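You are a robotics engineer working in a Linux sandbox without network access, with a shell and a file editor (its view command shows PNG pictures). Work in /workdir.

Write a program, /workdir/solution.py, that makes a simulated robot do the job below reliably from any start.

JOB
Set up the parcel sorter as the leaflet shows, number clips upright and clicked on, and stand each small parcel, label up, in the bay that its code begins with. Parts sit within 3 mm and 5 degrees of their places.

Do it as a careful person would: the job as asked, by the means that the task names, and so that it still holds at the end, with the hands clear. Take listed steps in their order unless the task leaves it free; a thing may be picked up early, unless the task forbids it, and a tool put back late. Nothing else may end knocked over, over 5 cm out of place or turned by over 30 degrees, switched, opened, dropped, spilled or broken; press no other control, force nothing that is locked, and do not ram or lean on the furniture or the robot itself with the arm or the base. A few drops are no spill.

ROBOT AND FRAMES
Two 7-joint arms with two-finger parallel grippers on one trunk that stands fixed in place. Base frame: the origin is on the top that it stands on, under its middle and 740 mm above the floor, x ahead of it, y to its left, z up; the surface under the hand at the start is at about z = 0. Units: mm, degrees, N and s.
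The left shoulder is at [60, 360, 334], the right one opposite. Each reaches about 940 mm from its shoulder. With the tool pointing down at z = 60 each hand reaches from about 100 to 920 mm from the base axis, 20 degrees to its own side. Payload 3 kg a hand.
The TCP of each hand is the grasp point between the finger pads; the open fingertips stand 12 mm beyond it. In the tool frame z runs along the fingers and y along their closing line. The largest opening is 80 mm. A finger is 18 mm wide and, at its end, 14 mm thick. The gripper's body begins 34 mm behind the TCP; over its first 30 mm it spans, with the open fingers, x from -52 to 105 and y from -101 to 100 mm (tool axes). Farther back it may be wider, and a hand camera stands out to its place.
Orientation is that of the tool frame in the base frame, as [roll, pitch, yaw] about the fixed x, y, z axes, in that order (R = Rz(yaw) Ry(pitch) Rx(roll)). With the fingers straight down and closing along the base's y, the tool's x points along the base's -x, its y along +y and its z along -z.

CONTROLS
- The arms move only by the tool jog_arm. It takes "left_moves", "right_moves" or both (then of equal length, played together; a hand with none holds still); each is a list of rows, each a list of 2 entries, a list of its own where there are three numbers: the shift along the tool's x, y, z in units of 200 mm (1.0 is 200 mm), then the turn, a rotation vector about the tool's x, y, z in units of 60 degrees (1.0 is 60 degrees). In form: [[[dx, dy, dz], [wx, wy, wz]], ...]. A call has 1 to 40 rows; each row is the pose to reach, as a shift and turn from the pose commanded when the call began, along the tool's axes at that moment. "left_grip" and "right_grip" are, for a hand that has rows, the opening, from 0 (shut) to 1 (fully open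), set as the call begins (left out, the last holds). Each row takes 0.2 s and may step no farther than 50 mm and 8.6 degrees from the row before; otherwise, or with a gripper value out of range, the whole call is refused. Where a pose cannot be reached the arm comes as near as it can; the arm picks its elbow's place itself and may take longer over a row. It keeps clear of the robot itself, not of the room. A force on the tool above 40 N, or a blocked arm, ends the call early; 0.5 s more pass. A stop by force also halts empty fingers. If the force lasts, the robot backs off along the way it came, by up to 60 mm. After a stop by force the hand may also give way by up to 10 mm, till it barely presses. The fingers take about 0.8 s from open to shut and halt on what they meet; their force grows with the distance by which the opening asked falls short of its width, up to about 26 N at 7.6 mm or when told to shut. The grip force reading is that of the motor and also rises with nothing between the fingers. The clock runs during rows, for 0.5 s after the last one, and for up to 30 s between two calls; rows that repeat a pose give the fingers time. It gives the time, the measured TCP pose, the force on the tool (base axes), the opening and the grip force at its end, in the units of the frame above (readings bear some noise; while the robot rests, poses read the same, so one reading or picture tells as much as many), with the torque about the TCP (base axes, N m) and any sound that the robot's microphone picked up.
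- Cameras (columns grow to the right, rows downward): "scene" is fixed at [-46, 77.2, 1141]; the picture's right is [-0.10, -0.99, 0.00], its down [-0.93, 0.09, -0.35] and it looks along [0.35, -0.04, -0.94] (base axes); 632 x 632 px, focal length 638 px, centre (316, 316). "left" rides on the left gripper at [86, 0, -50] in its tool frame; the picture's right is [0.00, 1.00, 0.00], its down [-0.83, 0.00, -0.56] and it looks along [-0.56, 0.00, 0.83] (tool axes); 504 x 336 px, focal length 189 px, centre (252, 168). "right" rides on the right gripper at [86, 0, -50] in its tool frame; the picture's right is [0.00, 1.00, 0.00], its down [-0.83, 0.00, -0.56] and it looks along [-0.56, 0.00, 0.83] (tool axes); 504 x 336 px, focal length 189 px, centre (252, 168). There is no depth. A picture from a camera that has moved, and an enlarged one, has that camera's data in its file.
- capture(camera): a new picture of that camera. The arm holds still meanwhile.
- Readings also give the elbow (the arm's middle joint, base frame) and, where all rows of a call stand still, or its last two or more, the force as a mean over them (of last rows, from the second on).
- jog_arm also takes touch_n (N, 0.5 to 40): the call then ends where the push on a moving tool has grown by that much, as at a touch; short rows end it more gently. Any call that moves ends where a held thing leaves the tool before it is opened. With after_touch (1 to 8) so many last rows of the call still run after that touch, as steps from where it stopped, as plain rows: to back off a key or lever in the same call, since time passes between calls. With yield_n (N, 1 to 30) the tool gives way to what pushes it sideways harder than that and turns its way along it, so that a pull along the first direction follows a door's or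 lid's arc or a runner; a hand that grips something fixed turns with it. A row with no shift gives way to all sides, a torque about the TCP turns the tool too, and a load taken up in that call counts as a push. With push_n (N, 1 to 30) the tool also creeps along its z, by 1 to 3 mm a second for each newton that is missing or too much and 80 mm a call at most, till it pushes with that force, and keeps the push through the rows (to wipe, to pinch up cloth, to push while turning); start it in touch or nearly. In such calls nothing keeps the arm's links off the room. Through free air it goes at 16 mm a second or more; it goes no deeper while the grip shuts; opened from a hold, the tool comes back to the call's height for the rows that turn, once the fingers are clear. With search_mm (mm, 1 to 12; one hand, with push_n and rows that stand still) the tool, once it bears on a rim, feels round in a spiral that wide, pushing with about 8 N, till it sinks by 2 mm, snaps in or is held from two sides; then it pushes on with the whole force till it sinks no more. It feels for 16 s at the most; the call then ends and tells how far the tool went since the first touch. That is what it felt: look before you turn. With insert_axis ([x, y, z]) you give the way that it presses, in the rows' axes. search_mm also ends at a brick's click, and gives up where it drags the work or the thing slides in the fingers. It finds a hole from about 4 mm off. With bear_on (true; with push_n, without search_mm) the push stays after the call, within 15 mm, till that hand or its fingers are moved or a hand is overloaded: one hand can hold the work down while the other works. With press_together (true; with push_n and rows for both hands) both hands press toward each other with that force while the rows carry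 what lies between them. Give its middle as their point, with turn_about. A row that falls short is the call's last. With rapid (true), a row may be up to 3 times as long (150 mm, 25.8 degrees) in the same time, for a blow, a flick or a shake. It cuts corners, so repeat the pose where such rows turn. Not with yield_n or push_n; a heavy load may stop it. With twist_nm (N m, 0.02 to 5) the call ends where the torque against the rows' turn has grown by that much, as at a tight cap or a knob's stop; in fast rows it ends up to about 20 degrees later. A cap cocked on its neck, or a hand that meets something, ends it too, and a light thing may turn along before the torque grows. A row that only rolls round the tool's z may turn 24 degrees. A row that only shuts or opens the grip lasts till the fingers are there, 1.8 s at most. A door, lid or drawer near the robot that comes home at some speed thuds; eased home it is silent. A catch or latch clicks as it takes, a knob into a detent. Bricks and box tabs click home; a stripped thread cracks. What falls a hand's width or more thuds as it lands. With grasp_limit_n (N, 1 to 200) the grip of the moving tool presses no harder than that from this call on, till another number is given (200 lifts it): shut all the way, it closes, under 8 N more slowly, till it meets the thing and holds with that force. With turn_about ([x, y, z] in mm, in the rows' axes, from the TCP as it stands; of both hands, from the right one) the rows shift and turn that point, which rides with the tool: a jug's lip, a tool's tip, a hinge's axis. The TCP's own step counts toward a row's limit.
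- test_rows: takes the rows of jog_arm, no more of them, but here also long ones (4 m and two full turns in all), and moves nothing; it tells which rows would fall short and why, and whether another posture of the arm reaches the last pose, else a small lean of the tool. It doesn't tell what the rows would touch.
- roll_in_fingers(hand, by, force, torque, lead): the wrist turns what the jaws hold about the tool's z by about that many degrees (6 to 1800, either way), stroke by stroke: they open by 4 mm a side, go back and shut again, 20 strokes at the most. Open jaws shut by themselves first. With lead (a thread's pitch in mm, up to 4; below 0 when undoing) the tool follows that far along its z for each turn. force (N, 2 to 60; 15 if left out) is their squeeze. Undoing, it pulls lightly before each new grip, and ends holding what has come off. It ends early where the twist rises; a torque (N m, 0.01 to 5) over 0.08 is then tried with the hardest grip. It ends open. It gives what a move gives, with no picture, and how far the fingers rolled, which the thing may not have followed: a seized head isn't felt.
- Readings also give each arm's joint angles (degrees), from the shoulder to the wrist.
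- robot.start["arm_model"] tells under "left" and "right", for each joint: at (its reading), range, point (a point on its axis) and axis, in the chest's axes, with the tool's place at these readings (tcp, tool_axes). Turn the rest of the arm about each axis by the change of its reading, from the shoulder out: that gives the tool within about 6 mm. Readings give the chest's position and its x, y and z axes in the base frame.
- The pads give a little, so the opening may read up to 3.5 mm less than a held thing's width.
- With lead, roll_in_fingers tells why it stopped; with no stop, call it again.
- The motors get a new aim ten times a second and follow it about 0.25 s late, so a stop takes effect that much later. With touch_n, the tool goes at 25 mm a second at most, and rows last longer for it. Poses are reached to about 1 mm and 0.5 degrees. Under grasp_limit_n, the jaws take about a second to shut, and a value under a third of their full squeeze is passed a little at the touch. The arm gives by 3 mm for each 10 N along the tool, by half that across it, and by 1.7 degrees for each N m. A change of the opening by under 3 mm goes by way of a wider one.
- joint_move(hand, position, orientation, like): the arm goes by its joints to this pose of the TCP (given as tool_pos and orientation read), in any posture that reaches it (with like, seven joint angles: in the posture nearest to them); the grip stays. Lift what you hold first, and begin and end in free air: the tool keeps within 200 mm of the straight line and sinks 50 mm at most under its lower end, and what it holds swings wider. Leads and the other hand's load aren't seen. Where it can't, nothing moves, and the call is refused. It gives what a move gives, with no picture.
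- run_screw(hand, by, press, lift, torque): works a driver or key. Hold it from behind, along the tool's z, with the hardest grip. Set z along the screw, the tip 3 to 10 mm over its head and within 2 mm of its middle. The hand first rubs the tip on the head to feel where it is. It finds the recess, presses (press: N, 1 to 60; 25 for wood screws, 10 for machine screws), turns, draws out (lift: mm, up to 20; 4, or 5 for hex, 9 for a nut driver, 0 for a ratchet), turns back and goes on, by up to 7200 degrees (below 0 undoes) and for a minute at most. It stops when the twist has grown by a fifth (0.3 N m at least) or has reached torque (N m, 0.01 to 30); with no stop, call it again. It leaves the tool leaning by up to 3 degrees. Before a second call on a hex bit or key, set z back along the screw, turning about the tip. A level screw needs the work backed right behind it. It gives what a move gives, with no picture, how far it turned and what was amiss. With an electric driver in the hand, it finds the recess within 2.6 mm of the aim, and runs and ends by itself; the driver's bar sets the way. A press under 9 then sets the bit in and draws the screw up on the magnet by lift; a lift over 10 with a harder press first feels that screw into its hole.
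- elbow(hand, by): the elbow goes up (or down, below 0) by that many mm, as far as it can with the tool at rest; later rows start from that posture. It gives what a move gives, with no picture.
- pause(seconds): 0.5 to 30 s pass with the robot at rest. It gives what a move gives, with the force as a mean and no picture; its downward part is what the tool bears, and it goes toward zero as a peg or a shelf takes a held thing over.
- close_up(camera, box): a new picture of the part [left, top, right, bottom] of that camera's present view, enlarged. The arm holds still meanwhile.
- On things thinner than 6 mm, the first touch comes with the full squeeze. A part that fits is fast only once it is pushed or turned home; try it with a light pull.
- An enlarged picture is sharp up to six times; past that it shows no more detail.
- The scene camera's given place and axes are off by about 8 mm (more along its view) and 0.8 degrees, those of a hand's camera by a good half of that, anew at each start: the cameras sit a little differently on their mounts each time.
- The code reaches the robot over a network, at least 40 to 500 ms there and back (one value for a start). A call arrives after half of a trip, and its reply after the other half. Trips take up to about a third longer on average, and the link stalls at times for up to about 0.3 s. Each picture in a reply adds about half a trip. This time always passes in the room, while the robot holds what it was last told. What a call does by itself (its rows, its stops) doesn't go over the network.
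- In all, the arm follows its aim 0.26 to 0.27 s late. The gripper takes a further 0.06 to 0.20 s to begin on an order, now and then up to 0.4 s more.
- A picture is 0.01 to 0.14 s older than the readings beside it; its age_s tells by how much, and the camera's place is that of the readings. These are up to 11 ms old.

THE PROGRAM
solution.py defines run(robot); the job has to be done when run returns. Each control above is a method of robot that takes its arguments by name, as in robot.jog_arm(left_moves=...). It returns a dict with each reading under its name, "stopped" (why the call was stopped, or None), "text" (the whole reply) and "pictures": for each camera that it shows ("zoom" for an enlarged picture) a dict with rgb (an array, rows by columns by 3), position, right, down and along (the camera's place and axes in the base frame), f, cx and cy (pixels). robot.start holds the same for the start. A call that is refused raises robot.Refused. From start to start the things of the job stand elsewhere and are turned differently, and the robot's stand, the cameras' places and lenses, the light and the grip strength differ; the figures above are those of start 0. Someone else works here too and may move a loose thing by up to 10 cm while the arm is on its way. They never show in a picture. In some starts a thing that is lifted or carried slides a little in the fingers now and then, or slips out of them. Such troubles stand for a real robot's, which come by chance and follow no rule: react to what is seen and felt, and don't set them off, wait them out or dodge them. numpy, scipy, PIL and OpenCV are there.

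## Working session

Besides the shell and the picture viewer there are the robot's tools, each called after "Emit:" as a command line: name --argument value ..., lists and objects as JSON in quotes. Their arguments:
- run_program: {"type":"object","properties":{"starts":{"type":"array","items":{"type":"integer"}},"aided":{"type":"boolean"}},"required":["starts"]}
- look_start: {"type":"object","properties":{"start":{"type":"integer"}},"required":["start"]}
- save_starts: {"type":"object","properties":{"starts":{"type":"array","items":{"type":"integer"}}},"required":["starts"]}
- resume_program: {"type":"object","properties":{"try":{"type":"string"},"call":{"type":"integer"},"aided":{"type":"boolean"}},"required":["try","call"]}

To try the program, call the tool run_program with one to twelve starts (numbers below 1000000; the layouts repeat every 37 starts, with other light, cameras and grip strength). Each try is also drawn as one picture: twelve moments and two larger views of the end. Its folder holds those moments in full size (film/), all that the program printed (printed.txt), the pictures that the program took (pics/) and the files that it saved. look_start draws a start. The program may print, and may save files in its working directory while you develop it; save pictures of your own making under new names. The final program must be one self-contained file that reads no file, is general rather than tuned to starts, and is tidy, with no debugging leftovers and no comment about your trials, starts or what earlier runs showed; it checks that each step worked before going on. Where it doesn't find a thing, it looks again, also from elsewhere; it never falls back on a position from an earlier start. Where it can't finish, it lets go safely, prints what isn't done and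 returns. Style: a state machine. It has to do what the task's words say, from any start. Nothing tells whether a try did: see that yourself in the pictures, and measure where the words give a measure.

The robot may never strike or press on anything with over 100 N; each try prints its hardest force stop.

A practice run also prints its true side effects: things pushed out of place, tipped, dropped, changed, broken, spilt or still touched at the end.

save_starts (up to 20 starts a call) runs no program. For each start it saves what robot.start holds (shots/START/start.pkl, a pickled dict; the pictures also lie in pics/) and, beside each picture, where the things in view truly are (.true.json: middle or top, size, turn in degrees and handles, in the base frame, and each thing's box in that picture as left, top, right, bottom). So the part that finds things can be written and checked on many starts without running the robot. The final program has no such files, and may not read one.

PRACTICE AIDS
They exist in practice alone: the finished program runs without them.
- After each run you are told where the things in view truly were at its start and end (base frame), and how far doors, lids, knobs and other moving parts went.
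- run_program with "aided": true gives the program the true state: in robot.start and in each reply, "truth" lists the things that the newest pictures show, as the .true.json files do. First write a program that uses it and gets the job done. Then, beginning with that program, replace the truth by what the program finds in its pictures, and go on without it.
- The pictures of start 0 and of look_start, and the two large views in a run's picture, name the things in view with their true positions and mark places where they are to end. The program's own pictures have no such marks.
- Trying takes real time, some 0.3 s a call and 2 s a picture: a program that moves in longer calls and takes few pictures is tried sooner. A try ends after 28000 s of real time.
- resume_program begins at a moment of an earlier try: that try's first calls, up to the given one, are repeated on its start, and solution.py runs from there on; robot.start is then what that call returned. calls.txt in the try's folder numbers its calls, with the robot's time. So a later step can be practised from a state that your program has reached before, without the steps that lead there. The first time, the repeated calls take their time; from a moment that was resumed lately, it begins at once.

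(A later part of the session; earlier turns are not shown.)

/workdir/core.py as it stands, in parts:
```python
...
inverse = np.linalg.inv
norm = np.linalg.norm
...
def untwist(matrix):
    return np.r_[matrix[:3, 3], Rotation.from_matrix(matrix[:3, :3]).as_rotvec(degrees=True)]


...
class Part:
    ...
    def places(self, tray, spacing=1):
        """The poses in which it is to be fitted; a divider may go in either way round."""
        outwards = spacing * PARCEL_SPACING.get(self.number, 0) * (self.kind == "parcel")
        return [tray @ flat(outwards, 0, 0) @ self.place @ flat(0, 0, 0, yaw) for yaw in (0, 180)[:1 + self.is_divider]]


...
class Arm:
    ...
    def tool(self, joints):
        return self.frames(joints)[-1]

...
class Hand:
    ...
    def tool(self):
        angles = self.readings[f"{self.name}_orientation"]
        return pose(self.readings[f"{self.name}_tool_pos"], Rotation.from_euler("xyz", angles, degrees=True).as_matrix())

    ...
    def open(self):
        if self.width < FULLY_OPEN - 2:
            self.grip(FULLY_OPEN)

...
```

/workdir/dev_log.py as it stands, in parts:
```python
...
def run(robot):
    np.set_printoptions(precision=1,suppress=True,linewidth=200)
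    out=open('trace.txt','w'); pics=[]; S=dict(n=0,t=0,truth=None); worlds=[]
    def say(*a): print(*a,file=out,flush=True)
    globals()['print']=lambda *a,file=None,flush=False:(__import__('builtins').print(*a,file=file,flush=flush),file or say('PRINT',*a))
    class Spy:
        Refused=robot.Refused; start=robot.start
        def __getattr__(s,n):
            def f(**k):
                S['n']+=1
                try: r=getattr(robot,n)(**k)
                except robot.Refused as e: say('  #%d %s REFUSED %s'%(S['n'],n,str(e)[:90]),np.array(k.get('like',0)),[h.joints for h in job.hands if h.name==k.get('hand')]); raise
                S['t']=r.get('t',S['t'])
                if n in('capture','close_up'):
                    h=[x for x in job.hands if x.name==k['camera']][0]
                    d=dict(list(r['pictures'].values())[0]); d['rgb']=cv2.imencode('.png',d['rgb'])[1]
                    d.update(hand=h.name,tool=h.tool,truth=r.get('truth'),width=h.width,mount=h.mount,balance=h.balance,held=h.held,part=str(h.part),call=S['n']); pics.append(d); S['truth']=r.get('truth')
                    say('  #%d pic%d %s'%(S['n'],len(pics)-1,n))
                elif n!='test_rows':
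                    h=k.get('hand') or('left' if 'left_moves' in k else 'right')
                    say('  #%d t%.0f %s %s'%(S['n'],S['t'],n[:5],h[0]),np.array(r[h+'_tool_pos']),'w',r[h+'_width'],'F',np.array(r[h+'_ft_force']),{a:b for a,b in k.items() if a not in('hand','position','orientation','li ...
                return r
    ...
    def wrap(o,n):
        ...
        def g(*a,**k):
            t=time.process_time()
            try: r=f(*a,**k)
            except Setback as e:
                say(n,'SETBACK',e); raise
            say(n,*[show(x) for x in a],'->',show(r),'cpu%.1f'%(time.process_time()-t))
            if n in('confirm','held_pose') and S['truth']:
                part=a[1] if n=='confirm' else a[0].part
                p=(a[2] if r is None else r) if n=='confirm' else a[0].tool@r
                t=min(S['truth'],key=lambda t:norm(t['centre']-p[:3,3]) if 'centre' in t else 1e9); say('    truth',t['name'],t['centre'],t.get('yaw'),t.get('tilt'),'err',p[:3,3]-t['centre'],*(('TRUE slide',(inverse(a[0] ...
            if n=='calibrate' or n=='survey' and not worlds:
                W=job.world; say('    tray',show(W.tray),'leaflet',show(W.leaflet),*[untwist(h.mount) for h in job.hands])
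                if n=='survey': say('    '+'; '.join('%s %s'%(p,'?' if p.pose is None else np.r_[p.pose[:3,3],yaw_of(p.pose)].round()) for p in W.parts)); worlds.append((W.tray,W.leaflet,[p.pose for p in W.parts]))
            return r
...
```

```bash
cd /workdir && cat src/f_edges.py src/g_looks.py
```

```text
# ---------------------------------------------------------------------------- matching outlines to pictures

# Turns red, green and blue into brightness and two (magnified) measures of colour.
OPPONENT = np.array([[1, 1, 1], [4.2, -4.2, 0], [2.4, 2.4, -4.8]], np.float32).T


def contrast(inside, outside):
    """How two colours differ, whatever the exposure."""
    inside, outside = np.asarray(inside, np.float32), np.asarray(outside, np.float32)
    return (inside - outside) @ OPPONENT / ((inside + outside).sum(-1, keepdims=True) + 20)


def likeness(seen, expected):
    """1 where a contrast is as expected, 0 where there is none and -1 where it is reversed."""
    size = norm(expected, axis=-1)
    return (seen * expected).sum(-1) / (size * np.maximum(norm(seen, axis=-1), size / 2))


class Edges:
    """Samples of a thing's outlines, in named groups. Seen from outside, the inside is on an edge's left."""

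    def __init__(self, play=0.6):
        self.play = play  # how far the real outlines may stray from these
        self.rows, self.groups = np.zeros((0, 5, 3)), np.zeros(0, "U16")

    def line(self, group, a, b, normal, change, step, beyond=(0, 0, 0)):
        length = norm(b - a)
        count = max(1, round(length / step))
        rows = [(a + (b - a) * (k + 0.5) / count, (b - a) / length, normal, beyond, change) for k in range(count)]
        self.rows, self.groups = np.concatenate([self.rows, rows]), np.r_[self.groups, [group] * count]

    def outline(self, group, frame, polygon, change, step):
        """A closed outline in the frame's xy plane."""
        points = apply(frame, np.c_[polygon, np.zeros(len(polygon))])
        for a, b in zip(points, np.roll(points, -1, 0)):
            self.line(group, a, b, frame[:3, Z], change, step)

    def digit(self, group, frame, number, height, change):
        for polygon in DIGITS[number]:
            self.outline(group, frame, np.reshape(polygon, (-1, 2)) * height / 200, change, height / 5)

    def silhouette(self, group, size, rounding, change, step):
        """The rounded edges of a box; each counts only where its other face is turned away."""
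        for normal, beyond in itertools.product(np.r_[np.eye(3), -np.eye(3)], repeat=2):
            along = np.cross(normal, beyond)
            if along.any():
                a, b = ((normal + beyond + end * along) * (size / 2 - rounding) for end in (-1, 1))
                self.line(group, a, b, normal, change, step, beyond * rounding)

    def only(self, *groups, every=1):
        part, keep = Edges(self.play), np.isin(self.groups, groups)
        part.rows, part.groups = self.rows[keep][::every], self.groups[keep][::every]
        return part

    def facing(self, picture, at):
        """For the samples that face the camera: their indices, points and inward directions in the picture."""
        points, along, normal, beyond, _ = self.rows.transpose(1, 0, 2)
        sight = apply(inverse(at), picture.camera[:3, 3]) - points
        sight /= norm(sight, axis=1, keepdims=True)
        least = np.where(beyond.any(1), 0, 0.2)
        index = np.flatnonzero(((sight * normal).sum(1) > least) & ((sight * beyond).sum(1) <= 0))
        outward = np.cross(along, sight)
        points = points + outward * (norm(beyond, axis=1) / (norm(outward, axis=1) + 1e-9))[:, None]
        pixels = picture.project(apply(at, points[index]))
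        tangent = picture.project(apply(at, points[index] + 0.1 * along[index])) - pixels
        return index, points[index], tangent[:, ::-1] * (1, -1) / (norm(tangent, axis=1, keepdims=True) + 1e-9)

    def profiles(self, picture, at, reach, gap):
        """The contrast across each visible sample, at whole pixels up to reach on either side of it."""
        samples = self.facing(picture, at)
        index, points, inward = (column[picture.shows(apply(at, samples[1]))] for column in samples)
        steps = np.arange(-reach - gap, reach + gap + 1)
        colours = picture.colours(picture.project(apply(at, points))[:, None] + inward[:, None] * steps[:, None])
        return index, points, inward, contrast(colours[:, 2 * gap:], colours[:, :-2 * gap])

    def agreement(self, picture, at):
        """For each group that is mostly in view, how well the picture bears it out."""
        play, fine, gap = (int(np.clip(round(mm * picture.scale(at)), 1, 8)) for mm in (self.play, 0.5, 0.8))
        index, _, _, seen = self.profiles(picture, at, play, gap)
        scores = likeness(seen, self.rows[index, 4:])
        groups, facing = self.groups[index], self.groups[self.facing(picture, at)[0]]
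        scores = np.where(groups == "digit", scores[:, play - fine:play + fine + 1].max(1), scores.max(1))
        return {group: scores[groups == group].mean() for group in np.unique(groups)
                if (groups == group).sum() > 0.3 * (facing == group).sum()}

    def scan(self, picture, poses, shifts, gap, keep=3):
        """The poses that match best when each is tried at each shift; gap is the slack in mm."""
        found = []
        for at in poses:
            index, points, inward = self.facing(picture, at)
            if not len(index):
                continue
            pixels = picture.project(apply(at, points) + shifts[:, None])
            across = inward * gap * picture.scale(at)
            seen = contrast(picture.colours(pixels + across), picture.colours(pixels - across))
            scores = (likeness(seen, self.rows[index, 4].astype(np.float32)) * picture.clear(pixels)).mean(1)
            found.append((scores.max(), shifted(at, shifts[scores.argmax()])))
        chosen = []
        for _, at in sorted(found, key=lambda entry: -entry[0]):
            if len(chosen) < keep and all(max(difference(at, other)) > 20 for other in chosen):
                chosen.append(at)
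        return chosen

    def align(self, pictures, place, spread, reach):
        """The numbers for which place(numbers, picture) lays the outlines on the pictures' edges.

        They are expected within spread of zero; edges are sought up to reach (mm) away.
        """
        spread = np.asarray(spread, float)
        numbers = np.zeros(len(spread))
        for share in (1, 0.7, 0.45, 0.3, 0.15, 0.1):
            slopes, misses, weights, plays = [], [], [], []
            for picture in pictures:
                at = place(numbers, picture)
                span = max(2, int(np.ceil(reach * share * picture.scale(at))))
                index, points, inward, seen = self.profiles(picture, at, span + 1, 1 + (picture.scale(at) > 1.5))
                expected = self.rows[index, 4:]
                response = (seen * expected).sum(-1) / (expected ** 2).sum(-1)
                steps = np.arange(-span, span + 1)
                best = 1 + (response[:, 1:-1] * (1 - 0.5 * (steps / span) ** 2)).argmax(1)
                before, peak, after = (response[np.arange(len(best)), best + k] for k in (-1, 0, 1))
                vertex = (after - before) / np.maximum(2 * (2 * peak - before - after), 1e-6)
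                misses.append(best - span - 1 + np.clip(vertex, -1, 1))
                weights.append(np.clip(peak * 4, 0, 1) ** 2)
                plays.append(np.full(len(index), max(0.6, span / 4)))
                nudged = np.array([place(numbers + step, picture) for step in np.eye(len(spread)) * 0.01])
                moves = picture.project(apply(nudged, points)) - picture.project(apply(at, points))
                slopes.append((moves * inward).sum(-1).T / 0.01)
            slopes, misses, weights, plays = map(np.concatenate, (slopes, misses, weights, plays))
            step = np.zeros(len(spread))
            for slack in (4, 2, 1, 1):
                trust = weights / ((slack * plays) ** 2 + (misses - slopes @ step) ** 2)
                step = np.linalg.solve(slopes.T * trust @ slopes + np.diag(spread ** -2.0),
                                       slopes.T * trust @ misses - numbers / spread ** 2)
            numbers += step
        return numbers

    def settle(self, picture, at, reach, spread=(20, 20, 0.01, 0.01, 0.01, 20)):
        """A pose refined by a shift and a turn along the base's axes; by default it stays level."""
        def place(six, _=None):
            return shifted(twist(six) @ pose(rotation=at[:3, :3]), at[:3, 3])

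        return place(self.align([picture], place, spread, reach))


# ---------------------------------------------------------------------------- what the things look like

# Outlines of the bold digits on tray, clips and labels: x, y, x, y ... for a height of 200.
DIGITS = {
    1: [(-11, 100, -61, 67, -61, 36, -13, 66, -13, -70, -62, -70, -62, -100, 73, -100, 73, -70, 27, -70, 27, 100)],
    2: [(-37, 95, -64, 68, -69, 46, -29, 44, -22, 62, -3, 71, 15, 66, 24, 45, 17, 25, -35, -22, -60, -52, -70, -72,
         -70, -99, 69, -99, 69, -67, -23, -67, -4, -42, 32, -14, 54, 10, 66, 42, 60, 74, 44, 92, 21, 101, -14, 102)],
    3: [(-9, 104, -40, 95, -63, 75, -69, 49, -32, 45, -23, 66, -5, 72, 17, 66, 23, 45, 14, 25, -24, 19, -24, -13,
         12, -16, 27, -35, 24, -57, -1, -68, -23, -61, -34, -41, -74, -45, -66, -73, -50, -90, -26, -99, 14, -101,
         48, -89, 68, -60, 71, -37, 62, -15, 29, 4, 57, 22, 65, 48, 59, 76, 44, 92, 21, 102)],
    4: [(53, 100, 8, 100, -76, -29, -76, -59, 14, -59, 14, -100, 53, -100, 53, -59, 79, -59, 79, -30, 53, -30),
        (14, 62, 14, -30, -42, -30)],
    5: [(-58, 100, -65, -10, -29, -12, -13, 0, 5, 1, 23, -10, 31, -33, 17, -63, -7, -68, -33, -46, -71, -50, -53, -84,
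         -28, -97, 9, -100, 49, -85, 67, -61, 73, -32, 67, -3, 48, 23, 13, 35, -24, 27, -22, 70, 58, 70, 58, 100)],
    6: [(-12, 102, -51, 76, -65, 46, -70, 13, -70, -25, -63, -59, -47, -82, -22, -98, 12, -102, 36, -95, 57, -78,
         69, -50, 70, -23, 58, 9, 29, 28, -2, 29, -30, 12, -26, 43, -19, 59, -3, 70, 18, 65, 27, 50, 63, 59, 53, 83,
         16, 103), (-8, -2, 18, -6, 29, -31, 22, -61, 3, -70, -21, -57, -28, -26)]}

# Colours, at an exposure that shows the bench as BENCH.
BENCH, WHITE, INK, CARD, PAPER = (135, 135, 135), (232, 232, 235), (50, 48, 45), (135, 112, 68), (165, 160, 152)
COLOURS = {1: (185, 50, 48), 2: (215, 108, 35), 3: (205, 173, 35), 4: (50, 133, 70), 5: (45, 90, 178), 6: (108, 60, 155)}
SURE = 0.62  # the least agreement at which a thing counts as seen

# The turns that leave a box's shape as it is.
FLIPS = [pose(rotation=rotation) for rotation in (np.eye(3), turn(Z, 180), turn(X, 180), turn(Y, 180))]


def rectangle(x0, x1, y0, y1):
    return [(x0, y0), (x1, y0), (x1, y1), (x0, y1)]


def tray_edges():
    edges = Edges()
    for number, (x, y) in BAYS.items():
        edges.digit(str(number), flat(x, y, FLOOR, -90), number, 36.7, contrast(BENCH, INK) * 0.8)
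    return edges


def leaflet_edges():
    """The leaflet's three darkest drawings, and the rim of its sheet."""
    edges, sheet = Edges(1.5), pose(rotation=turn(Y, -LEAFLET_LEAN) @ turn(Z, -90))
    drawings = {"tray": [(-195, 201), (-117, 181), (-104, 213), (-182, 230)], "above": rectangle(110.4, 192.5, 46, 86.5),
                "sorter": [(6, 66), (83, 46.5), (96, 79), (19, 97)]}
    for group, polygon in drawings.items():
        edges.outline(group, sheet, polygon, contrast(INK, PAPER), 6)
    edges.outline("sheet", sheet, rectangle(-210, 210, 0, 297), contrast(PAPER, BENCH), 20)
    return edges


@lru_cache(None)
def part_edges(part):
    edges, (length, width, height) = Edges(1.8 if part.kind == "parcel" else 0.6), part.size
    top = pose((0, 0, height / 2))
    if part.kind == "clip":
        colour = COLOURS[part.number]
        edges.silhouette("shape", part.size, 2, contrast(np.multiply(colour, 0.8), BENCH), 2)
        edges.digit("digit", top, part.number, 13.2, contrast(INK if part.number in (2, 3) else WHITE, colour))
    elif part.kind == "parcel":
        edges.silhouette("shape", part.size, 3, contrast(np.multiply(CARD, 0.7), BENCH), 6)
        edges.outline("label", top @ pose((11.15, 0.2, -0.4)), rectangle(-28, 28, -18, 18), contrast(WHITE, CARD), 4)
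        edges.digit("digit", top @ pose((-8.05, 1.55, -0.4)), part.number, 13.2, contrast(INK, WHITE))
        for quarter, (x, way) in itertools.product(range(4), ((4.4, -1), (21.9, 1))):
            face = turn(X, 90 * quarter)
            _, across, out = np.abs(face.T @ part.size) / 2
            a, b = (face @ (x - length / 2, end * way * (across - 3), out - 0.7) for end in (-1, 1))
            edges.line("band", a, b, face[:, Z], contrast(COLOURS[part.number], CARD), 5)
    else:
        spans = [(-length / 2, -3.1), (3.1, length / 2)] if part.kind == "short divider" else [(-length / 2, length / 2)]
        change = contrast(WHITE, np.add(WHITE, BENCH) / 2)
        for x0, x1 in spans:
            ring = apply(top, np.c_[rectangle(x0, x1, -width / 2, width / 2), np.zeros(4)])
            for a, b in (ring[:2], ring[2:]):
                edges.line("rim", a, b, top[:3, Z], change, 4)
            for a, b, way in ((ring[1], ring[2], 1), (ring[3], ring[0], -1)):
                edges.line("ends", a + (b - a) * 0.15, b - (b - a) * 0.15, top[:3, Z], change, 0.8, (way * 0.01, 0, 0))
    return edges


def belief(part, pictures, at):
    """How well pictures bear out that the part is at this pose."""
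    agreements = [part_edges(part).agreement(picture, at) for picture in pictures]
    best = {group: max(a.get(group, -1) for a in agreements) for a in agreements for group in a}
    scores = list(best.values()) or [0.0]
    if part.kind == "parcel" and "digit" in best:  # glare on a parcel's top can wipe out all but the print
        return (2 * best["digit"] + np.mean(scores)) / 3 - 0.15
    return (np.mean(scores) + min(scores)) / 2


def marks(part):
    """The outlines that tell most exactly where an upright part is; parcels are dented and bulge."""
    return part_edges(part).only(*{"parcel": ("label", "digit", "band"), "clip": ("shape", "digit")}.get(part.kind, ["rim"]))


def colour_spots(picture, number):
    """Middles and areas (in pixels) of the patches that have the colour of a number."""
    hue, saturation, value = np.moveaxis(cv2.cvtColor(picture.rgb, cv2.COLOR_RGB2HSV), -1, 0)
    own_hue, own_saturation, _ = cv2.cvtColor(np.float32([[COLOURS[number]]]), cv2.COLOR_RGB2HSV)[0, 0]
    warm = number in (2, 3)  # these two are near the colour of cardboard and wood
    mask = (np.abs((hue - own_hue + 180) % 360 - 180) < (7.5 if warm else 18)) & (value > 25) & (picture.free > 0)
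    mask &= saturation > own_saturation * (0.7 if warm else 0.5)
    _, _, stats, middles = cv2.connectedComponentsWithStats(cv2.dilate(mask.astype(np.uint8), np.ones((3, 3))))
    return list(zip(middles[1:], stats[1:, cv2.CC_STAT_AREA]))


def recognise(part, picture, spot, rests=RESTS[:1], level=0.0):
    """The likeliest pose of a clip or parcel whose colour shows at a pixel, and the belief in it."""
    edges, parcel = part_edges(part), part.kind == "parcel"
    coarse = edges.only("shape", "label", "band", every=2)
    gap, slack, yaws = (3, 24, range(0, 360, 8)) if parcel else (2, 10, range(0, 180, 12))
    mark = np.array([13 - part.size[X] / 2 if parcel else 0, 0, 0])
    found = []
    for rest in rests:
        poses = []
        for rotation in turn(Z, yaws) @ rest:
            at = resting(part, rotation, 0, 0, level)
            middle = picture.at_height(spot, level + (at[Z, 3] - level) * 1.6) - rotation @ mark
            poses.append(shifted(at, middle * (1, 1, 0)))
        for at in coarse.scan(picture, poses, lattice(slack, slack, gap), gap, keep=2):
            at = coarse.settle(picture, at, 2 * gap)
            for flip in FLIPS[:1 if parcel else 2]:
                fitted = edges.settle(picture, at @ flip, gap)
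                found.append((fitted, belief(part, [picture], fitted)))
    return max(found, key=lambda entry: entry[1], default=(None, 0.0))
```

```bash
cd /workdir && cat build.py ed.py dev_q.py data.py pv.py sim.py why.py; ps aux | grep sim.py | head
```

```text
import glob,sys
src=''.join(open(f).read() for f in sorted(glob.glob('/workdir/src/[a-y]_*.py')))
extra=''.join(open(f).read() for f in sys.argv[1:])
open('/workdir/core.py','w').write(src)
open('/workdir/solution.py','w').write((src+extra).rstrip()+'\n')
def sub(f,a,b,c=1):
    f='/workdir/src/'+f if '/' not in f else f
    s=open(f).read(); assert a in s,(f,a); open(f,'w').write(s.replace(a,b,c))
def between(f,a,b,new):
    """replace from a (inclusive) to b (exclusive)"""
    f='/workdir/src/'+f if '/' not in f else f
    s=open(f).read(); i=s.index(a); j=s.index(b,i+1) if b else len(s); open(f,'w').write(s[:i]+new+s[j:])


import pickle
def quick(job,k):
    W=job.world; W.tray,W.leaflet,P=pickle.load(open('/workdir/layouts.pkl','rb'))[k]; W.surveyed=True
    for p,a in zip(W.parts,P): p.pose=a
    job.raise_hands()
def truth(hand,part):
    T=hand.robot.capture(camera=hand.name)['truth']
    t=min((t for t in T if ('clip' in t['name'])==(part.kind=='clip') and ('divider' in t['name'])==part.is_divider),key=lambda t:norm(t['centre']-part.pose[:3,3]))
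    part.pose=flat(*t['centre'],t['yaw']); return t['centre'],t['yaw'],t.get('tilt')
from core import *
import pickle,glob,types
np.set_printoptions(precision=2,suppress=True,linewidth=170)
def runs(pat='runs/012_*'): 
    for d in sorted(glob.glob(pat)): yield d,pickle.load(open(d+'/log.pkl','rb'))
def named(D,n): return [t for t in D['truth'] if t['name']==n]
def tpose(t): return flat(*t['centre'],t['yaw'])
def rect(pic,T,w,h,k):
    g=np.stack(np.meshgrid(np.arange(-w/2,w/2,k),-np.arange(-h/2,h/2,k),[0]),-1)[:,:,0]
    uv=pic.project(g@T[:3,:3].T+T[:3,3]).astype(np.float32); return cv2.remap(pic.rgb,uv[...,0],uv[...,1],cv2.INTER_CUBIC)
def mk(p,mount=np.eye(4),bal=(1,1,1)):
    f=apply(p['tool'],finger_points(p['width'])); return Picture(p,types.SimpleNamespace(mount=mount,balance=bal),(f[::2],f[1::2]))
def draw(pic,E,at,col=(255,0,255),im=None):
    im=np.clip(pic.rgb*(.6+.4*pic.free[...,None]),0,255).astype(np.uint8).copy() if im is None else im
    for u,v in pic.project(apply(at,E.facing(pic,at)[1])):
        if 0<=u<im.shape[1]-1 and 0<=v<im.shape[0]-1: im[int(v+.5),int(u+.5)]=col
    return im
def load(run):
    d=glob.glob('/workdir/runs/*'+run)[-1] if not run.startswith('runs') else run
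    return pickle.load(open(d+'/log.pkl','rb'))
def pic(D,i):
    q=dict(D['pics'][i]); q['rgb']=cv2.imdecode(q['rgb'],1); p=mk(q,q['mount'],q['balance']); p.q=q; return p
class Fake:
    def __init__(s,D):
        s.start=dict(D['start']); s.start['pictures']=pickle.load(open('/workdir/shots/0/start.pkl','rb'))['pictures']
        z=pickle.load(open('/workdir/shots/0/start.pkl','rb'))
        for k in z:
            if k.startswith(('left_','right_')): s.start[k]=z[k]
def jobof(D,w=0):
    job=Job(Fake(D)); W=job.world; W.tray,W.leaflet,P=D['worlds'][w]; W.surveyed=True
    for p,a in zip(W.parts,P): p.pose=a
    return job
import sys
from data import *
from show import sheet
D=load(sys.argv[1]); sheet([cv2.putText(pic(D,int(i)).rgb.clip(0,255).astype(np.uint8),i,(5,20),0,.7,(255,0,255),2) for i in sys.argv[2].split(',')],int(sys.argv[3]) if len(sys.argv)>3 else 3,sc=float(sys.argv[4]) if len(sys.argv)>4 else 1)
import os; os.environ['OMP_NUM_THREADS']=os.environ['OPENBLAS_NUM_THREADS']='1'
from data import *
import sys,time,multiprocessing as mp
L=pickle.load(open('layouts.pkl','rb')); D=load('016_start125'); D=dict(start=D['start'])
def mkjob(k): return jobof(dict(D,worlds=[L[k]]))
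def one(k):
    job=mkjob(k); W=job.world; P=job.planner; out=[]; t0=time.time(); n=0
    for p in W.parts: p.done=p.pose is None
    while n<30:
        todo=[p for p in W.parts if not p.done]
        if not todo: break
        todo=[p for p in todo if p.step==todo[0].step]; n+=1
        part=next((p for p in todo if not P.shut_in(p,todo)),None)
        if part is None: part=P.shut_in(todo[0],todo)[0]; T=P.clear_away(part); out.append('mutual')
        else: T=P.plan(part)
        nm=lambda p:'%s%d(%d,%d)'%(p.kind[0].upper(),p.number,*p.pose[:2,3])
        if T is None: out.append('FAIL '+nm(part)); part.done=True; part.pose=part.places(W.tray)[0]; continue
        if T.cost>9 or not T.final or T.give: out.append('%s%s %s%.0f+%.0f%s'%(nm(T.part),'' if T.final else ('push' if T.grasp is None else '' if T.grasp.exact else '~')+'>(%d,%d)'%tuple(T.goal[:2,3]),T.pick.hand.name[0],T.pick.cost,T.put.cost,' g%d'%T.give if T.give else ''))
        T.part.pose=T.goal; T.part.done=T.final
        if T.give: W.leaflet=W.leaflet@flat(T.give-8,0,0)
    return '%d [%ds] '%(k,time.time()-t0)+'; '.join(out)
if __name__=='__main__':
    with mp.Pool(2) as pool:
        for r in pool.imap(one,[int(a) for a in sys.argv[1:]] or range(37)): print(r,flush=True)
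from sim import *
import collections
def why(k,i):
    job=mkjob(k); W=job.world; P=job.planner; N=P.navigator; part=W.parts[i]
    for p in W.parts:
        if p.step<part.step: p.pose=p.places(W.tray)[0]
    O=W.obstacles([part]); c=collections.Counter(); best={}
    print(k,part,part.pose[:2,3].round(),'tray',(inverse(W.tray)@part.pose)[:2,3].round(),'leaf',(inverse(W.leaflet)@part.pose)[:2,3].round(),'yaw',round(yaw_of(part.pose)))
    for g in grasps(part,part.pose):
        tool=part.pose@g.tip@g.tool
        if not P.room(part,part.pose,tool,O):
            palm=apply(tool,PALM); w=2*np.abs(apply(inverse(tool)@part.pose,corners(part.size))[:,Y]).max()
            if palm[:,2].min()<5 or apply(tool,finger_points(20))[:,Z].min()<1.4: continue
            a,b=O.clearance(palm)-2.5,O.clearance(apply(tool,finger_points(w+5)))-1.5
            c['palm' if a<b else 'finger']+=1
            if min(a,b)>best.get('room',(-99,))[0]: best['room']=(round(min(a,b),1),round(a,1),round(b,1),round(g.cost,1),g.width)
            continue
        for h in job.hands:
            arm=h.arm; Q,s=arm.postures(tool)
            if not len(Q) or not len(arm.postures(raised(tool,48))[0]): c[h.name,'noik']+=1; continue
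            S=arm.spheres(Q); links=S[:,arm.LINKS]; idle=N.other(h)
            a=sphere_gap(S[:,arm.TRUNK],S[:,arm.DISTAL]); b=O.clearance(links[...,:3],links[...,3]); d=np.max([sphere_gap(S,idle.arm.parked_spheres(k)) for k in PARKS],0)
            m=np.minimum(np.minimum(a-12,b-8),d-33); j=m.argmax()
            c[h.name,'ok' if m[j]>0 else ['self','bench','other'][np.argmin([a[j]-12,b[j]-8,d[j]-33])]]+=1
            if m[j]>best.get(h.name,(-999,))[0]: best[h.name]=(m[j].round(),'self/bench/other',a[j].round(),b[j].round(),d[j].round(),Q[j].round(),tool[:3,2])
    print('  ',dict(c))
    for k in best: print('   ',k,*best[k])
if __name__=='__main__':
    for a in sys.argv[1:]:
        k,n=a.split(':'); why(int(k),{'C':4,'P':10,'S':-1,'L':4}[n[0]]+int(n[1]))
agent     5098  0.0  0.0   7696  3188 ?        S    23:30   0:00 timeout 3000 python sim.py
agent     5535  0.0  0.0   4320  2672 ?        S    23:41   0:00 grep sim.py
```

```bash
cd /workdir && python - <<'E'
s=open('dev_log.py').read()
a=s.index("            if n in('confirm','held_pose') and S['truth']:")
b=s.index("            if n=='calibrate' or n=='survey'")
s=s[:a]+'''            if n in('confirm','held_pose') and S['truth'] and S['n']>n0:
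                part=a[1] if n=='confirm' else a[0].part
                p=part.pose if n=='confirm' else a[0].tool@r
                t=min(S['truth'],key=lambda t:norm(t['centre']-p[:3,3]) if 'centre' in t else 1e9); say('    truth',t['name'],t['centre'],t.get('yaw'),t.get('tilt'),'err',p[:3,3]-t['centre'],*(('TRUE slide',(inverse(a[0].tool)@np.r_[t['centre'],1])[:3]-a[0].held[:3,3],'seen',untwist(r@inverse(a[1]))) if n=='held_pose' else ('off place',(inverse(part.places(job.world.tray,0)[0])@np.r_[t['centre'],1])[:3])))
'''+s[b:]
s=s.replace("            t=time.process_time()\n","            t=time.process_time(); n0=S['n']\n")
s=s.replace("'F',np.array(r[h+'_ft_force']),","'F',np.array(r[h+'_ft_force']),'M',(np.array(r[h+'_moment'])*100).round().astype(int),")
s=s.replace("                S['t']=r.get('t',S['t'])\n","                S['t']=r.get('t',S['t'])\n                if set(r)-keys: say('NEW KEYS',{a:str(r[a])[:60] for a in set(r)-keys if keys}); keys.update(r)\n")
s=s.replace("worlds=[]\n","worlds=[]; keys=set()\n",1)
s=s.replace("r.get('heard') or '')","r.get('heard') or '',np.array(r[h+'_joint angles']).round().astype(int) if n=='joint_move' else '')")
open('dev_log.py','w').write(s)
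E
python build.py dev_log.py && python -c "import solution" && tail -n +19 sim2.txt
```

```text
(no output)
```

Emit:
run_program --starts '[111,113,127]' --aided true

```text
start 111: the program ran to its end; ended at 1389 s after 923 calls; force stops 0; side effects: none; picture: runs/021_start111/film.png
truly, at the start (base frame, mm): short divider middle [296.0, 402.0, 22.0], turned 0.0 degrees; short divider middle [296.0, 364.0, 22.0], turned 0.0 degrees; short divider middle [296.0, 326.0, 22.0], turned 0.0 degrees; short divider middle [296.0, 288.0, 22.0], turned 0.0 degrees; long divider middle [466.0, 55.0, 22.0], turned -90.0 degrees; small parcel middle [451.0, -278.0, 31.0], turned -73.0 degrees; small parcel middle [568.0, -368.0, 36.0], turned 31.0 degrees; small parcel middle [278.0, -234.0, 28.0], turned 27.0 degrees; small parcel middle [314.0, -402.0, 34.0], turned 133.0 degrees; small parcel middle [145.0, -34.0, 29.0], turned -136.0 degrees; small parcel middle [192.0, -350.0, 38.0], turned 88.0 degrees; number clip middle [411.0, 386.0, 10.0], turned -155.0 degrees; number clip middle [427.0, 192.0, 10.0], turned 115.0 degrees; number clip middle [420.0, 270.0, 10.0], turned 99.0 degrees; number clip middle [538.0, 347.0, 10.0], turned 138.0 degrees; number clip middle [179.0, 218.0, 10.0], turned 99.0 degrees
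truly, at the end (base frame, mm): short divider middle [312.0, -102.0, 24.0], turned 0.0 degrees; short divider middle [312.0, 3.0, 24.0], turned -180.0 degrees; short divider middle [312.0, 108.0, 24.0], turned -180.0 degrees; short divider middle [311.0, 213.0, 24.0], turned -180.0 degrees; long divider middle [312.0, 56.0, 24.0], turned -90.0 degrees; small parcel middle [346.0, 160.0, 37.0], turned -90.0 degrees; small parcel middle [348.0, 55.0, 42.0], turned -90.0 degrees; small parcel middle [347.0, -49.0, 34.0], turned -90.0 degrees; small parcel middle [272.0, 159.0, 40.0], turned -90.0 degrees; small parcel middle [275.0, 55.0, 35.0], turned -90.0 degrees; small parcel middle [276.0, -50.0, 44.0], turned -90.0 degrees; number clip middle [388.0, 188.0, 52.0], turned -90.0 degrees; number clip middle [388.0, 83.0, 52.0], turned -90.0 degrees; number clip middle [388.0, -22.0, 52.0], turned -90.0 degrees; number clip middle [234.0, 188.0, 52.0], turned -91.0 degrees; number clip middle [234.0, 83.0, 52.0], turned -90.0 degrees
Setback: short divider 3 slipped out of the fingers.
Setback: there is no clear way to park the right arm.
calls 923 pics 164 t 1389.4

start 113: the program ran to its end; ended at 1285 s after 734 calls; force stops 0; side effects: none; picture: runs/021_start113/film.png
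truly, at the start (base frame, mm): short divider middle [296.0, 302.0, 22.0], turned 0.0 degrees; short divider middle [296.0, 264.0, 22.0], turned 0.0 degrees; short divider middle [296.0, 226.0, 22.0], turned 0.0 degrees; short divider middle [296.0, 188.0, 22.0], turned 0.0 degrees; long divider middle [466.0, -45.0, 22.0], turned -90.0 degrees; small parcel middle [576.0, -391.0, 31.0], turned -53.0 degrees; small parcel middle [426.0, -420.0, 36.0], turned -24.0 degrees; small parcel middle [73.0, -157.0, 28.0], turned 6.0 degrees; small parcel middle [115.0, -50.0, 34.0], turned 131.0 degrees; small parcel middle [395.0, -263.0, 29.0], turned -92.0 degrees; small parcel middle [275.0, -346.0, 38.0], turned -121.0 degrees; number clip middle [446.0, 431.0, 10.0], turned -4.0 degrees; number clip middle [499.0, 17.0, 10.0], turned 170.0 degrees; number clip middle [142.0, 95.0, 10.0], turned 27.0 degrees; number clip middle [538.0, 207.0, 10.0], turned -17.0 degrees; number clip middle [455.0, 179.0, 10.0], turned 103.0 degrees
truly, at the end (base frame, mm): short divider middle [310.0, -202.0, 24.0], turned 0.0 degrees; short divider middle [310.0, -97.0, 24.0], turned 0.0 degrees; short divider middle [311.0, 8.0, 24.0], turned 0.0 degrees; short divider middle [311.0, 113.0, 24.0], turned 180.0 degrees; long divider middle [311.0, -44.0, 24.0], turned -90.0 degrees; small parcel middle [346.0, 59.0, 37.0], turned -90.0 degrees; small parcel middle [348.0, -45.0, 42.0], turned -90.0 degrees; small parcel middle [74.0, -158.0, 28.0], turned 5.0 degrees; small parcel middle [275.0, 59.0, 40.0], turned -91.0 degrees; small parcel middle [274.0, -46.0, 35.0], turned -90.0 degrees; small parcel middle [276.0, -151.0, 44.0], turned -90.0 degrees; number clip middle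 [388.0, 88.0, 52.0], turned -90.0 degrees; number clip middle [388.0, -17.0, 52.0], turned -89.0 degrees; number clip middle [388.0, -122.0, 52.0], turned -90.0 degrees; number clip middle [234.0, 88.0, 52.0], turned -91.0 degrees; number clip middle [234.0, -17.0, 52.0], turned -90.0 degrees
Setback: short divider 4 is not where it was.
Setback: the fingers did not shut on clip 1.
Setback: there is no clear way for the left arm.
Setback: there is no clear way for the left arm.
Setback: there is no clear way for the left arm.
Setback: there is no clear way for the left arm.
Setback: there is no clear way for the left arm.
Setback: there is no clear way for the left arm.
Setback: there is no clear way for the left arm.
Setback: there is no clear way for the left arm.
Not done: parcel 3.
calls 734 pics 145 t 1284.5

start 127: the program ran to its end; ended at 1442 s after 754 calls; force stops 0; side effects: none; picture: runs/021_start127/film.png
truly, at the start (base frame, mm): short divider middle [296.0, 352.0, 22.0], turned 0.0 degrees; short divider middle [296.0, 314.0, 22.0], turned 0.0 degrees; short divider middle [296.0, 276.0, 22.0], turned 0.0 degrees; short divider middle [296.0, 238.0, 22.0], turned 0.0 degrees; long divider middle [466.0, 5.0, 22.0], turned -90.0 degrees; small parcel middle [423.0, -437.0, 31.0], turned -30.0 degrees; small parcel middle [540.0, -376.0, 36.0], turned -149.0 degrees; small parcel middle [137.0, -199.0, 28.0], turned 21.0 degrees; small parcel middle [465.0, -271.0, 34.0], turned 23.0 degrees; small parcel middle [359.0, -266.0, 29.0], turned -107.0 degrees; small parcel middle [216.0, -375.0, 38.0], turned 110.0 degrees; number clip middle [572.0, 411.0, 10.0], turned -174.0 degrees; number clip middle [440.0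, 243.0, 10.0], turned 38.0 degrees; number clip middle [178.0, 10.0, 10.0], turned 134.0 degrees; number clip middle [587.0, 310.0, 10.0], turned 59.0 degrees; number clip middle [522.0, 364.0, 10.0], turned -155.0 degrees
truly, at the end (base frame, mm): short divider middle [311.0, -153.0, 24.0], turned 0.0 degrees; short divider middle [311.0, -48.0, 24.0], turned 180.0 degrees; short divider middle [311.0, 57.0, 24.0], turned 0.0 degrees; short divider middle [312.0, 162.0, 24.0], turned 0.0 degrees; long divider middle [312.0, 4.0, 24.0], turned -90.0 degrees; small parcel middle [347.0, 109.0, 37.0], turned -90.0 degrees; small parcel middle [348.0, 5.0, 42.0], turned -90.0 degrees; small parcel middle [347.0, -100.0, 34.0], turned -90.0 degrees; small parcel middle [275.0, 109.0, 40.0], turned -90.0 degrees; small parcel middle [274.0, 4.0, 35.0], turned -90.0 degrees; small parcel middle [276.0, -100.0, 44.0], turned -90.0 degrees; number clip middle [388.0, 138.0, 52.0], turned -90.0 degrees; number clip middle [388.0, 33.0, 52.0], turned -90.0 degrees; number clip middle [388.0, -72.0, 52.0], turned -90.0 degrees; number clip middle [234.0, 138.0, 52.0], turned -90.0 degrees; number clip middle [234.0, 33.0, 52.0], turned -90.0 degrees
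Setback: the hand met something on its way to long divider.
calls 754 pics 148 t 1441.4
```

View /workdir/runs/021_start111/film.png

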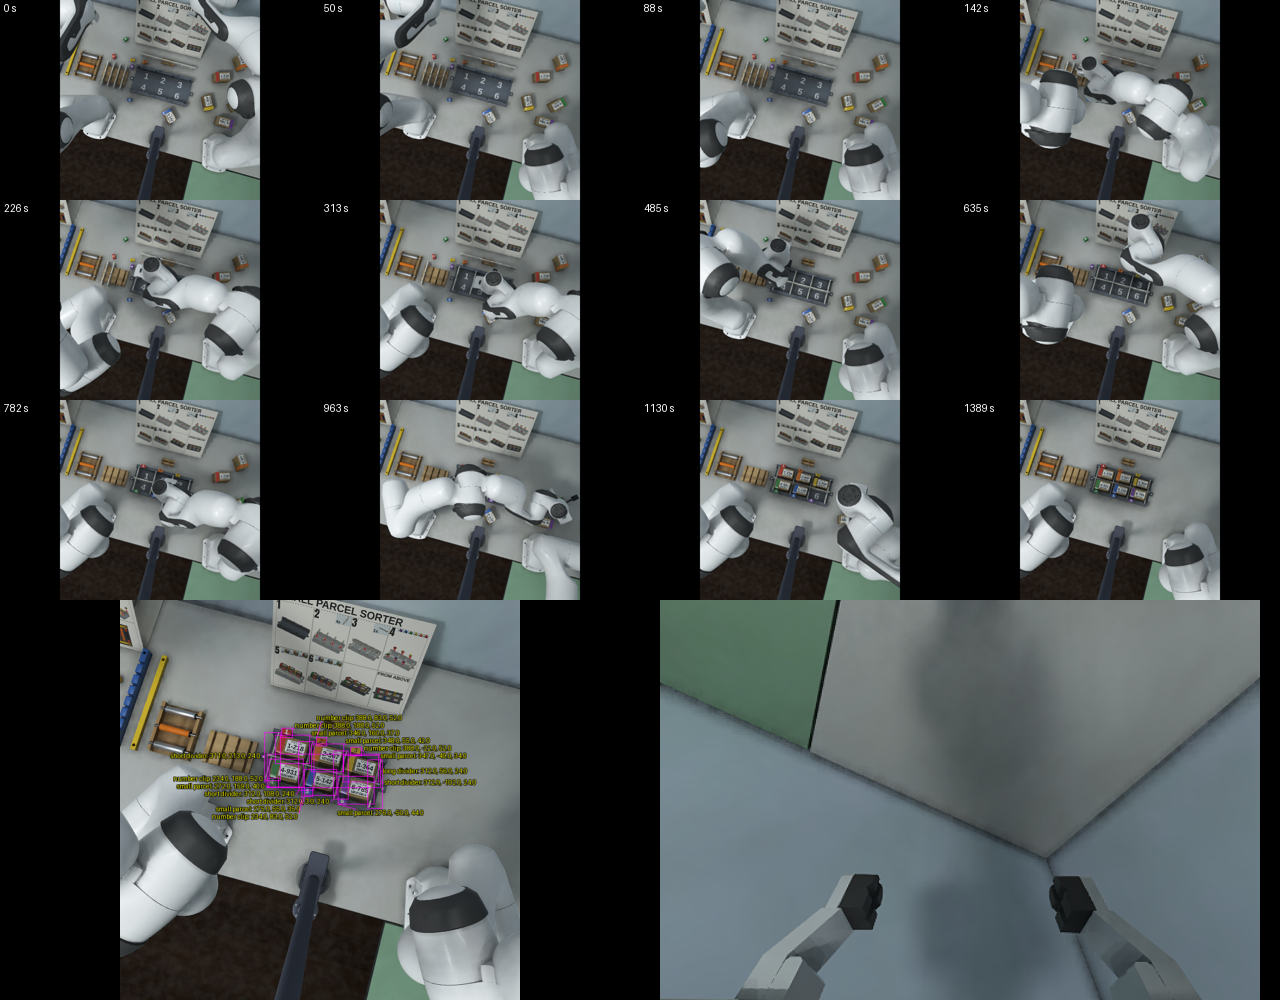

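```bash
cd /workdir/runs && grep -n "NEW KEYS" 021_start111/trace.txt | cut -c1-400; grep -n -B22 -A14 "PRINT Setback: short divider 3" 021_start111/trace.txt | cut -c1-210
```

```text
1:NEW KEYS {}
3:NEW KEYS {"right joints allow a turn about the tool's z of": '[100.0, -250.0]'}
7:NEW KEYS {'taken': ''}
12:NEW KEYS {'1.80 times; it has an f, cx and cy of its own': ''}
24:NEW KEYS {'2.24 times; it has an f, cx and cy of its own': ''}
31:NEW KEYS {'1.79 times; it has an f, cx and cy of its own': ''}
34:NEW KEYS {'1.95 times; it has an f, cx and cy of its own': ''}
43:NEW KEYS {'2.23 times; it has an f, cx and cy of its own': ''}
46:NEW KEYS {'1.97 times; it has an f, cx and cy of its own': ''}
56:NEW KEYS {'3.50 times; it has an f, cx and cy of its own': ''}
59:NEW KEYS {'5.33 times; it has an f, cx and cy of its own': ''}
61:NEW KEYS {'5.42 times; it has an f, cx and cy of its own': ''}
65:NEW KEYS {'5.79 times; it has an f, cx and cy of its own': ''}
67:NEW KEYS {'5.54 times; it has an f, cx and cy of its own': ''}
69:NEW KEYS {'4.63 times; it has an f, cx and cy of its own': ''}
71:NEW KEYS {'5.20 times; it has an f, cx and cy of its own': ''}
74:NEW KEYS {'3.30 times; it has an f, cx and cy of its own': ''}
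77:NEW KEYS {'6.00 times; it has an f, cx and cy of its own': ''}
80:NEW KEYS {'5.25 times; it has an f, cx and cy of its own': ''}
82:NEW KEYS {'5.70 times; it has an f, cx and cy of its own': ''}
84:NEW KEYS {'4.99 times; it has an f, cx and cy of its own': ''}
95:NEW KEYS {'1.74 times; it has an f, cx and cy of its own': ''}
99:NEW KEYS {'right_mean force': '[-0.06, -0.01, -0.11]', 'left_mean force': '[-0.04, -0.03, -0.13]'}
136:NEW KEYS {'1.72 times; it has an f, cx and cy of its own': ''}
148:NEW KEYS {'1.73 times; it has an f, cx and cy of its own': ''}
195:NEW KEYS {'1.70 times; it has an f, cx and cy of its own': ''}
213:NEW KEYS {'stopped in row 7 (right hand)': 'the held thing left the tool; the commanded pose is now the '}
221:NEW KEYS {'3.68 times; it has an f, cx and cy of its own': ''}
241:NEW KEYS {'2.80 times; it has an f, cx and cy of its own': ''}
263:NEW KEYS {'1.46 times; it has an f, cx and cy of its own': ''}
310:NEW KEYS {'1.44 times; it has an f, cx and cy of its own': ''}
318:NEW KEYS {'1.90 times; it has an f, cx and cy of its own': ''}
358:NEW KEYS {'1.87 times; it has an f, cx and cy of its own': ''}
368:NEW KEYS {'1.16 times; it has an f, cx and cy of its own': ''}
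408:NEW KEYS {'1.15 times; it has an f, cx and cy of its own': ''}
416:NEW KEYS {'5.48 times; it has an f, cx and cy of its own': ''}
424:NEW KEYS {'2.61 times; it has an f, cx and cy of its own': ''}
431:NEW KEYS {'2.63 times; it has an f, cx and cy of its own': ''}
441:NEW KEYS {'heard': 'snap'}
450:NEW KEYS {'4.31 times; it has an f, cx and cy of its own': ''}
463:NEW KEYS {'2.28 times; it has an f, cx and cy of its own': ''}
495:NEW KEYS {'5.51 times; it has an f, cx and cy of its own': ''}
503:NEW KEYS {'2.73 times; it has an f, cx and cy of its own': ''}
510:NEW KEYS {'2.74 times; it has an f, cx and cy of its own': ''}
528:NEW KEYS {'4.50 times; it has an f, cx and cy of its own': ''}
541:NEW KEYS {'2.69 times; it has an f, cx and cy of its own': ''}
548:NEW KEYS {'2.70 times; it has an f, cx and cy of its own': ''}
566:NEW KEYS {'4.42 times; it has an f, cx and cy of its own': ''}
599:NEW KEYS {'2.64 times; it has an f, cx and cy of its own': ''}
617:NEW KEYS {'4.35 times; it has an f, cx and cy of its own': ''}
641:NEW KEYS {'2.82 times; it has an f, cx and cy of its own': ''}
668:NEW KEYS {'4.71 times; it has an f, cx and cy of its own': ''}
676:NEW KEYS {'2.36 times; it has an f, cx and cy of its own': ''}
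713:NEW KEYS {'2.52 times; it has an f, cx and cy of its own': ''}
720:NEW KEYS {'2.55 times; it has an f, cx and cy of its own': ''}
738:NEW KEYS {'4.54 times; it has an f, cx and cy of its own': ''}
751:NEW KEYS {'1.47 times; it has an f, cx and cy of its own': ''}
758:NEW KEYS {'1.48 times; it has an f, cx and cy of its own': ''}
780:NEW KEYS {'2.67 times; it has an f, cx and cy of its own': ''}
811:NEW KEYS {'2.60 times; it has an f, cx and cy of its own': ''}
830:NEW KEYS {'2.71 times; it has an f, cx and cy of its own': ''}
882:NEW KEYS {'3.26 times; it has an f, cx and cy of its own': ''}
890:NEW KEYS {'1.59 times; it has an f, cx and cy of its own': ''}
914:NEW KEYS {'3.17 times; it has an f, cx and cy of its own': ''}
923:NEW KEYS {'3.00 times; it has an f, cx and cy of its own': ''}
931:NEW KEYS {'1.24 times; it has an f, cx and cy of its own': ''}
961:NEW KEYS {'2.95 times; it has an f, cx and cy of its own': ''}
967:NEW KEYS {'2.90 times; it has an f, cx and cy of its own': ''}
975:NEW KEYS {'1.56 times; it has an f, cx and cy of its own': ''}
982:NEW KEYS {'1.55 times; it has an f, cx and cy of its own': ''}
1006:NEW KEYS {'3.82 times; it has an f, cx and cy of its own': ''}
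1018:NEW KEYS {'3.78 times; it has an f, cx and cy of its own': ''}
1027:NEW KEYS {'5.86 times; it has an f, cx and cy of its own': ''}
1095:NEW KEYS {'3.02 times; it has an f, cx and cy of its own': ''}
1103:NEW KEYS {'1.34 times; it has an f, cx and cy of its own': ''}
1129:NEW KEYS {'2.92 times; it has an f, cx and cy of its own': ''}
1183:NEW KEYS {'1.51 times; it has an f, cx and cy of its own': ''}
1190:NEW KEYS {'1.50 times; it has an f, cx and cy of its own': ''}
1276:NEW KEYS {'1.45 times; it has an f, cx and cy of its own': ''}
1370:NEW KEYS {'2.68 times; it has an f, cx and cy of its own': ''}
194-put  P[311.  108.   23.8][ -0.   -0.  179.9] True -> None cpu0.4
195-NEW KEYS {'1.70 times; it has an f, cx and cy of its own': ''}
196-  #147 pic32 close_up
197-confirm right short divider 2 ->  cpu0.1
198-    truth short divider [311.0, 108.0, 24.0] 180.0 0 err [-0.  -0.  -0.2] off place [0.  0.  0.2]
199-plan short divider 3 -> T(short divider 3 right grasp P[ 0.  0. 12.][180.   0. 180.] cost 3.5 pick 3.4 open 17 put 0.0 open 13 goal P[310.9   3.   23.8][ -0.   -0.  179.9]) cpu0.1
200-  #148 t226 joint l [165.9 491.6 617.3] w 80.0 F [-0.1  0.   0.8] M [ 2 -1  1]    [-49 -58  -1 120  -1 117   0]
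201-  #149 t229 joint l [ 32.4 360.3 674.3] w 80.0 F [ 0.3 -1.   0. ] M [-4 -1 -2]    [  0 -70   0 105   0 145   0]
202-  #150 t230 joint r [309.8 106.8 195. ] w 79.4 F [-0.6 -0.1  0.1] M [ 1  0 -3]    [  57    8    5  131   -1   41 -117]
203-  #151 t235 joint r [296.1 364.6 195.4] w 79.4 F [ 0.3  0.2 -0.5] M [-2  1 -2]    [ 54  52  29  65 -24  69  83]
204-  #152 t236 joint r [295.9 364.7 108.8] w 79.4 F [-0.4 -0.1 -0.6] M [2 0 3]    [ 51  60  34  66 -34  63  86]
205-  #153 pic33 close_up
206-confirm right short divider 3 ->  cpu0.1
207-    truth short divider [296.0, 364.0, 22.0] 0.0 0 err [0.2 0.5 0. ] off place [-15.2 361.   -1.8]
208-  #154 t239 jog_a r [295.9 364.5 107.5] w 17.2 F [-0.7  0.3  0.6] M [ 1 -4 -3] {'right_grip': 0.2125}   
209-  #155 t242 jog_a r [296.7 364.3  37.2] w 17.2 F [ 0.2  0.2 -0.3] M [0 0 4] {'touch_n': 5}   
210-  #156 t243 jog_a r [296.6 364.3  34. ] w 17.2 F [1.5 0.9 0.5] M [-3  0 -1] {'touch_n': 5}   
211-  #157 t244 jog_a r [296.5 364.2  33.7] w 5.0 F [-0.1 -0.6  0.2] M [-1 -6  2] {'right_grip': 0.0}   
212-held_pose right P[ 0.4  0.  11.7][180.   -0.2 180. ] -> P[ 0.4  0.  11.7][180.   -0.2 180. ] cpu0.0
213-NEW KEYS {'stopped in row 7 (right hand)': 'the held thing left the tool; the commanded pose is now the '}
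214-  #158 t247 jog_a r [295.8 365.  107.9] w 0.0 F [-0.4  0.   0. ] M [-1  1 -1]  stopped in row 7 (right hand): the held thing left the tool; the commanded pose is now the measured one  
215-take SETBACK short divider 3 slipped out of the fingers
216:PRINT Setback: short divider 3 slipped out of the fingers.
217-  #159 t248 jog_a r [295.8 365.  107.8] w 16.9 F [-0.3  0.1 -0.8] M [ 0 -2  0] {'right_grip': 0.2125}   
218-  #160 t249 jog_a r [295.6 365.1 109.1] w 16.9 F [ 0.1 -0.1 -0.1] M [1 1 1]    
219-  #161 t250 jog_a r [295.6 365.1 109. ] w 79.7 F [-0.1  0.   0.1] M [ 1 -1  0] {'right_grip': 1.0}   
220-  #162 t252 joint r [368.8 310.  329. ] w 79.7 F [ 0.1  0.  -0.1] M [0 2 1]    [48 52 27 43 -1 96 67]
221-NEW KEYS {'3.68 times; it has an f, cx and cy of its own': ''}
222-  #163 pic34 close_up
223-confirm right short divider 4 ->  cpu0.1
224-    truth short divider [296.0, 402.0, 22.0] 0.0 0 err [0.2 0.5 0. ] off place [-15.2 504.   -1.8]
225-  #164 pic35 close_up
226-confirm right clip 1 ->  cpu0.1
227-    truth number clip [411.0, 386.0, 10.0] -155.0 0 err [ 0.5  0.4 -0. ] off place [-197.6   22.6  -42. ]
228-  #165 pic36 close_up
229-confirm right clip 3 ->  cpu0.1
230-    truth number clip [420.0, 270.0, 10.0] 99.0 0 err [ 0.4  0.1 -0. ] off place [-291.6   31.7  -42. ]
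```

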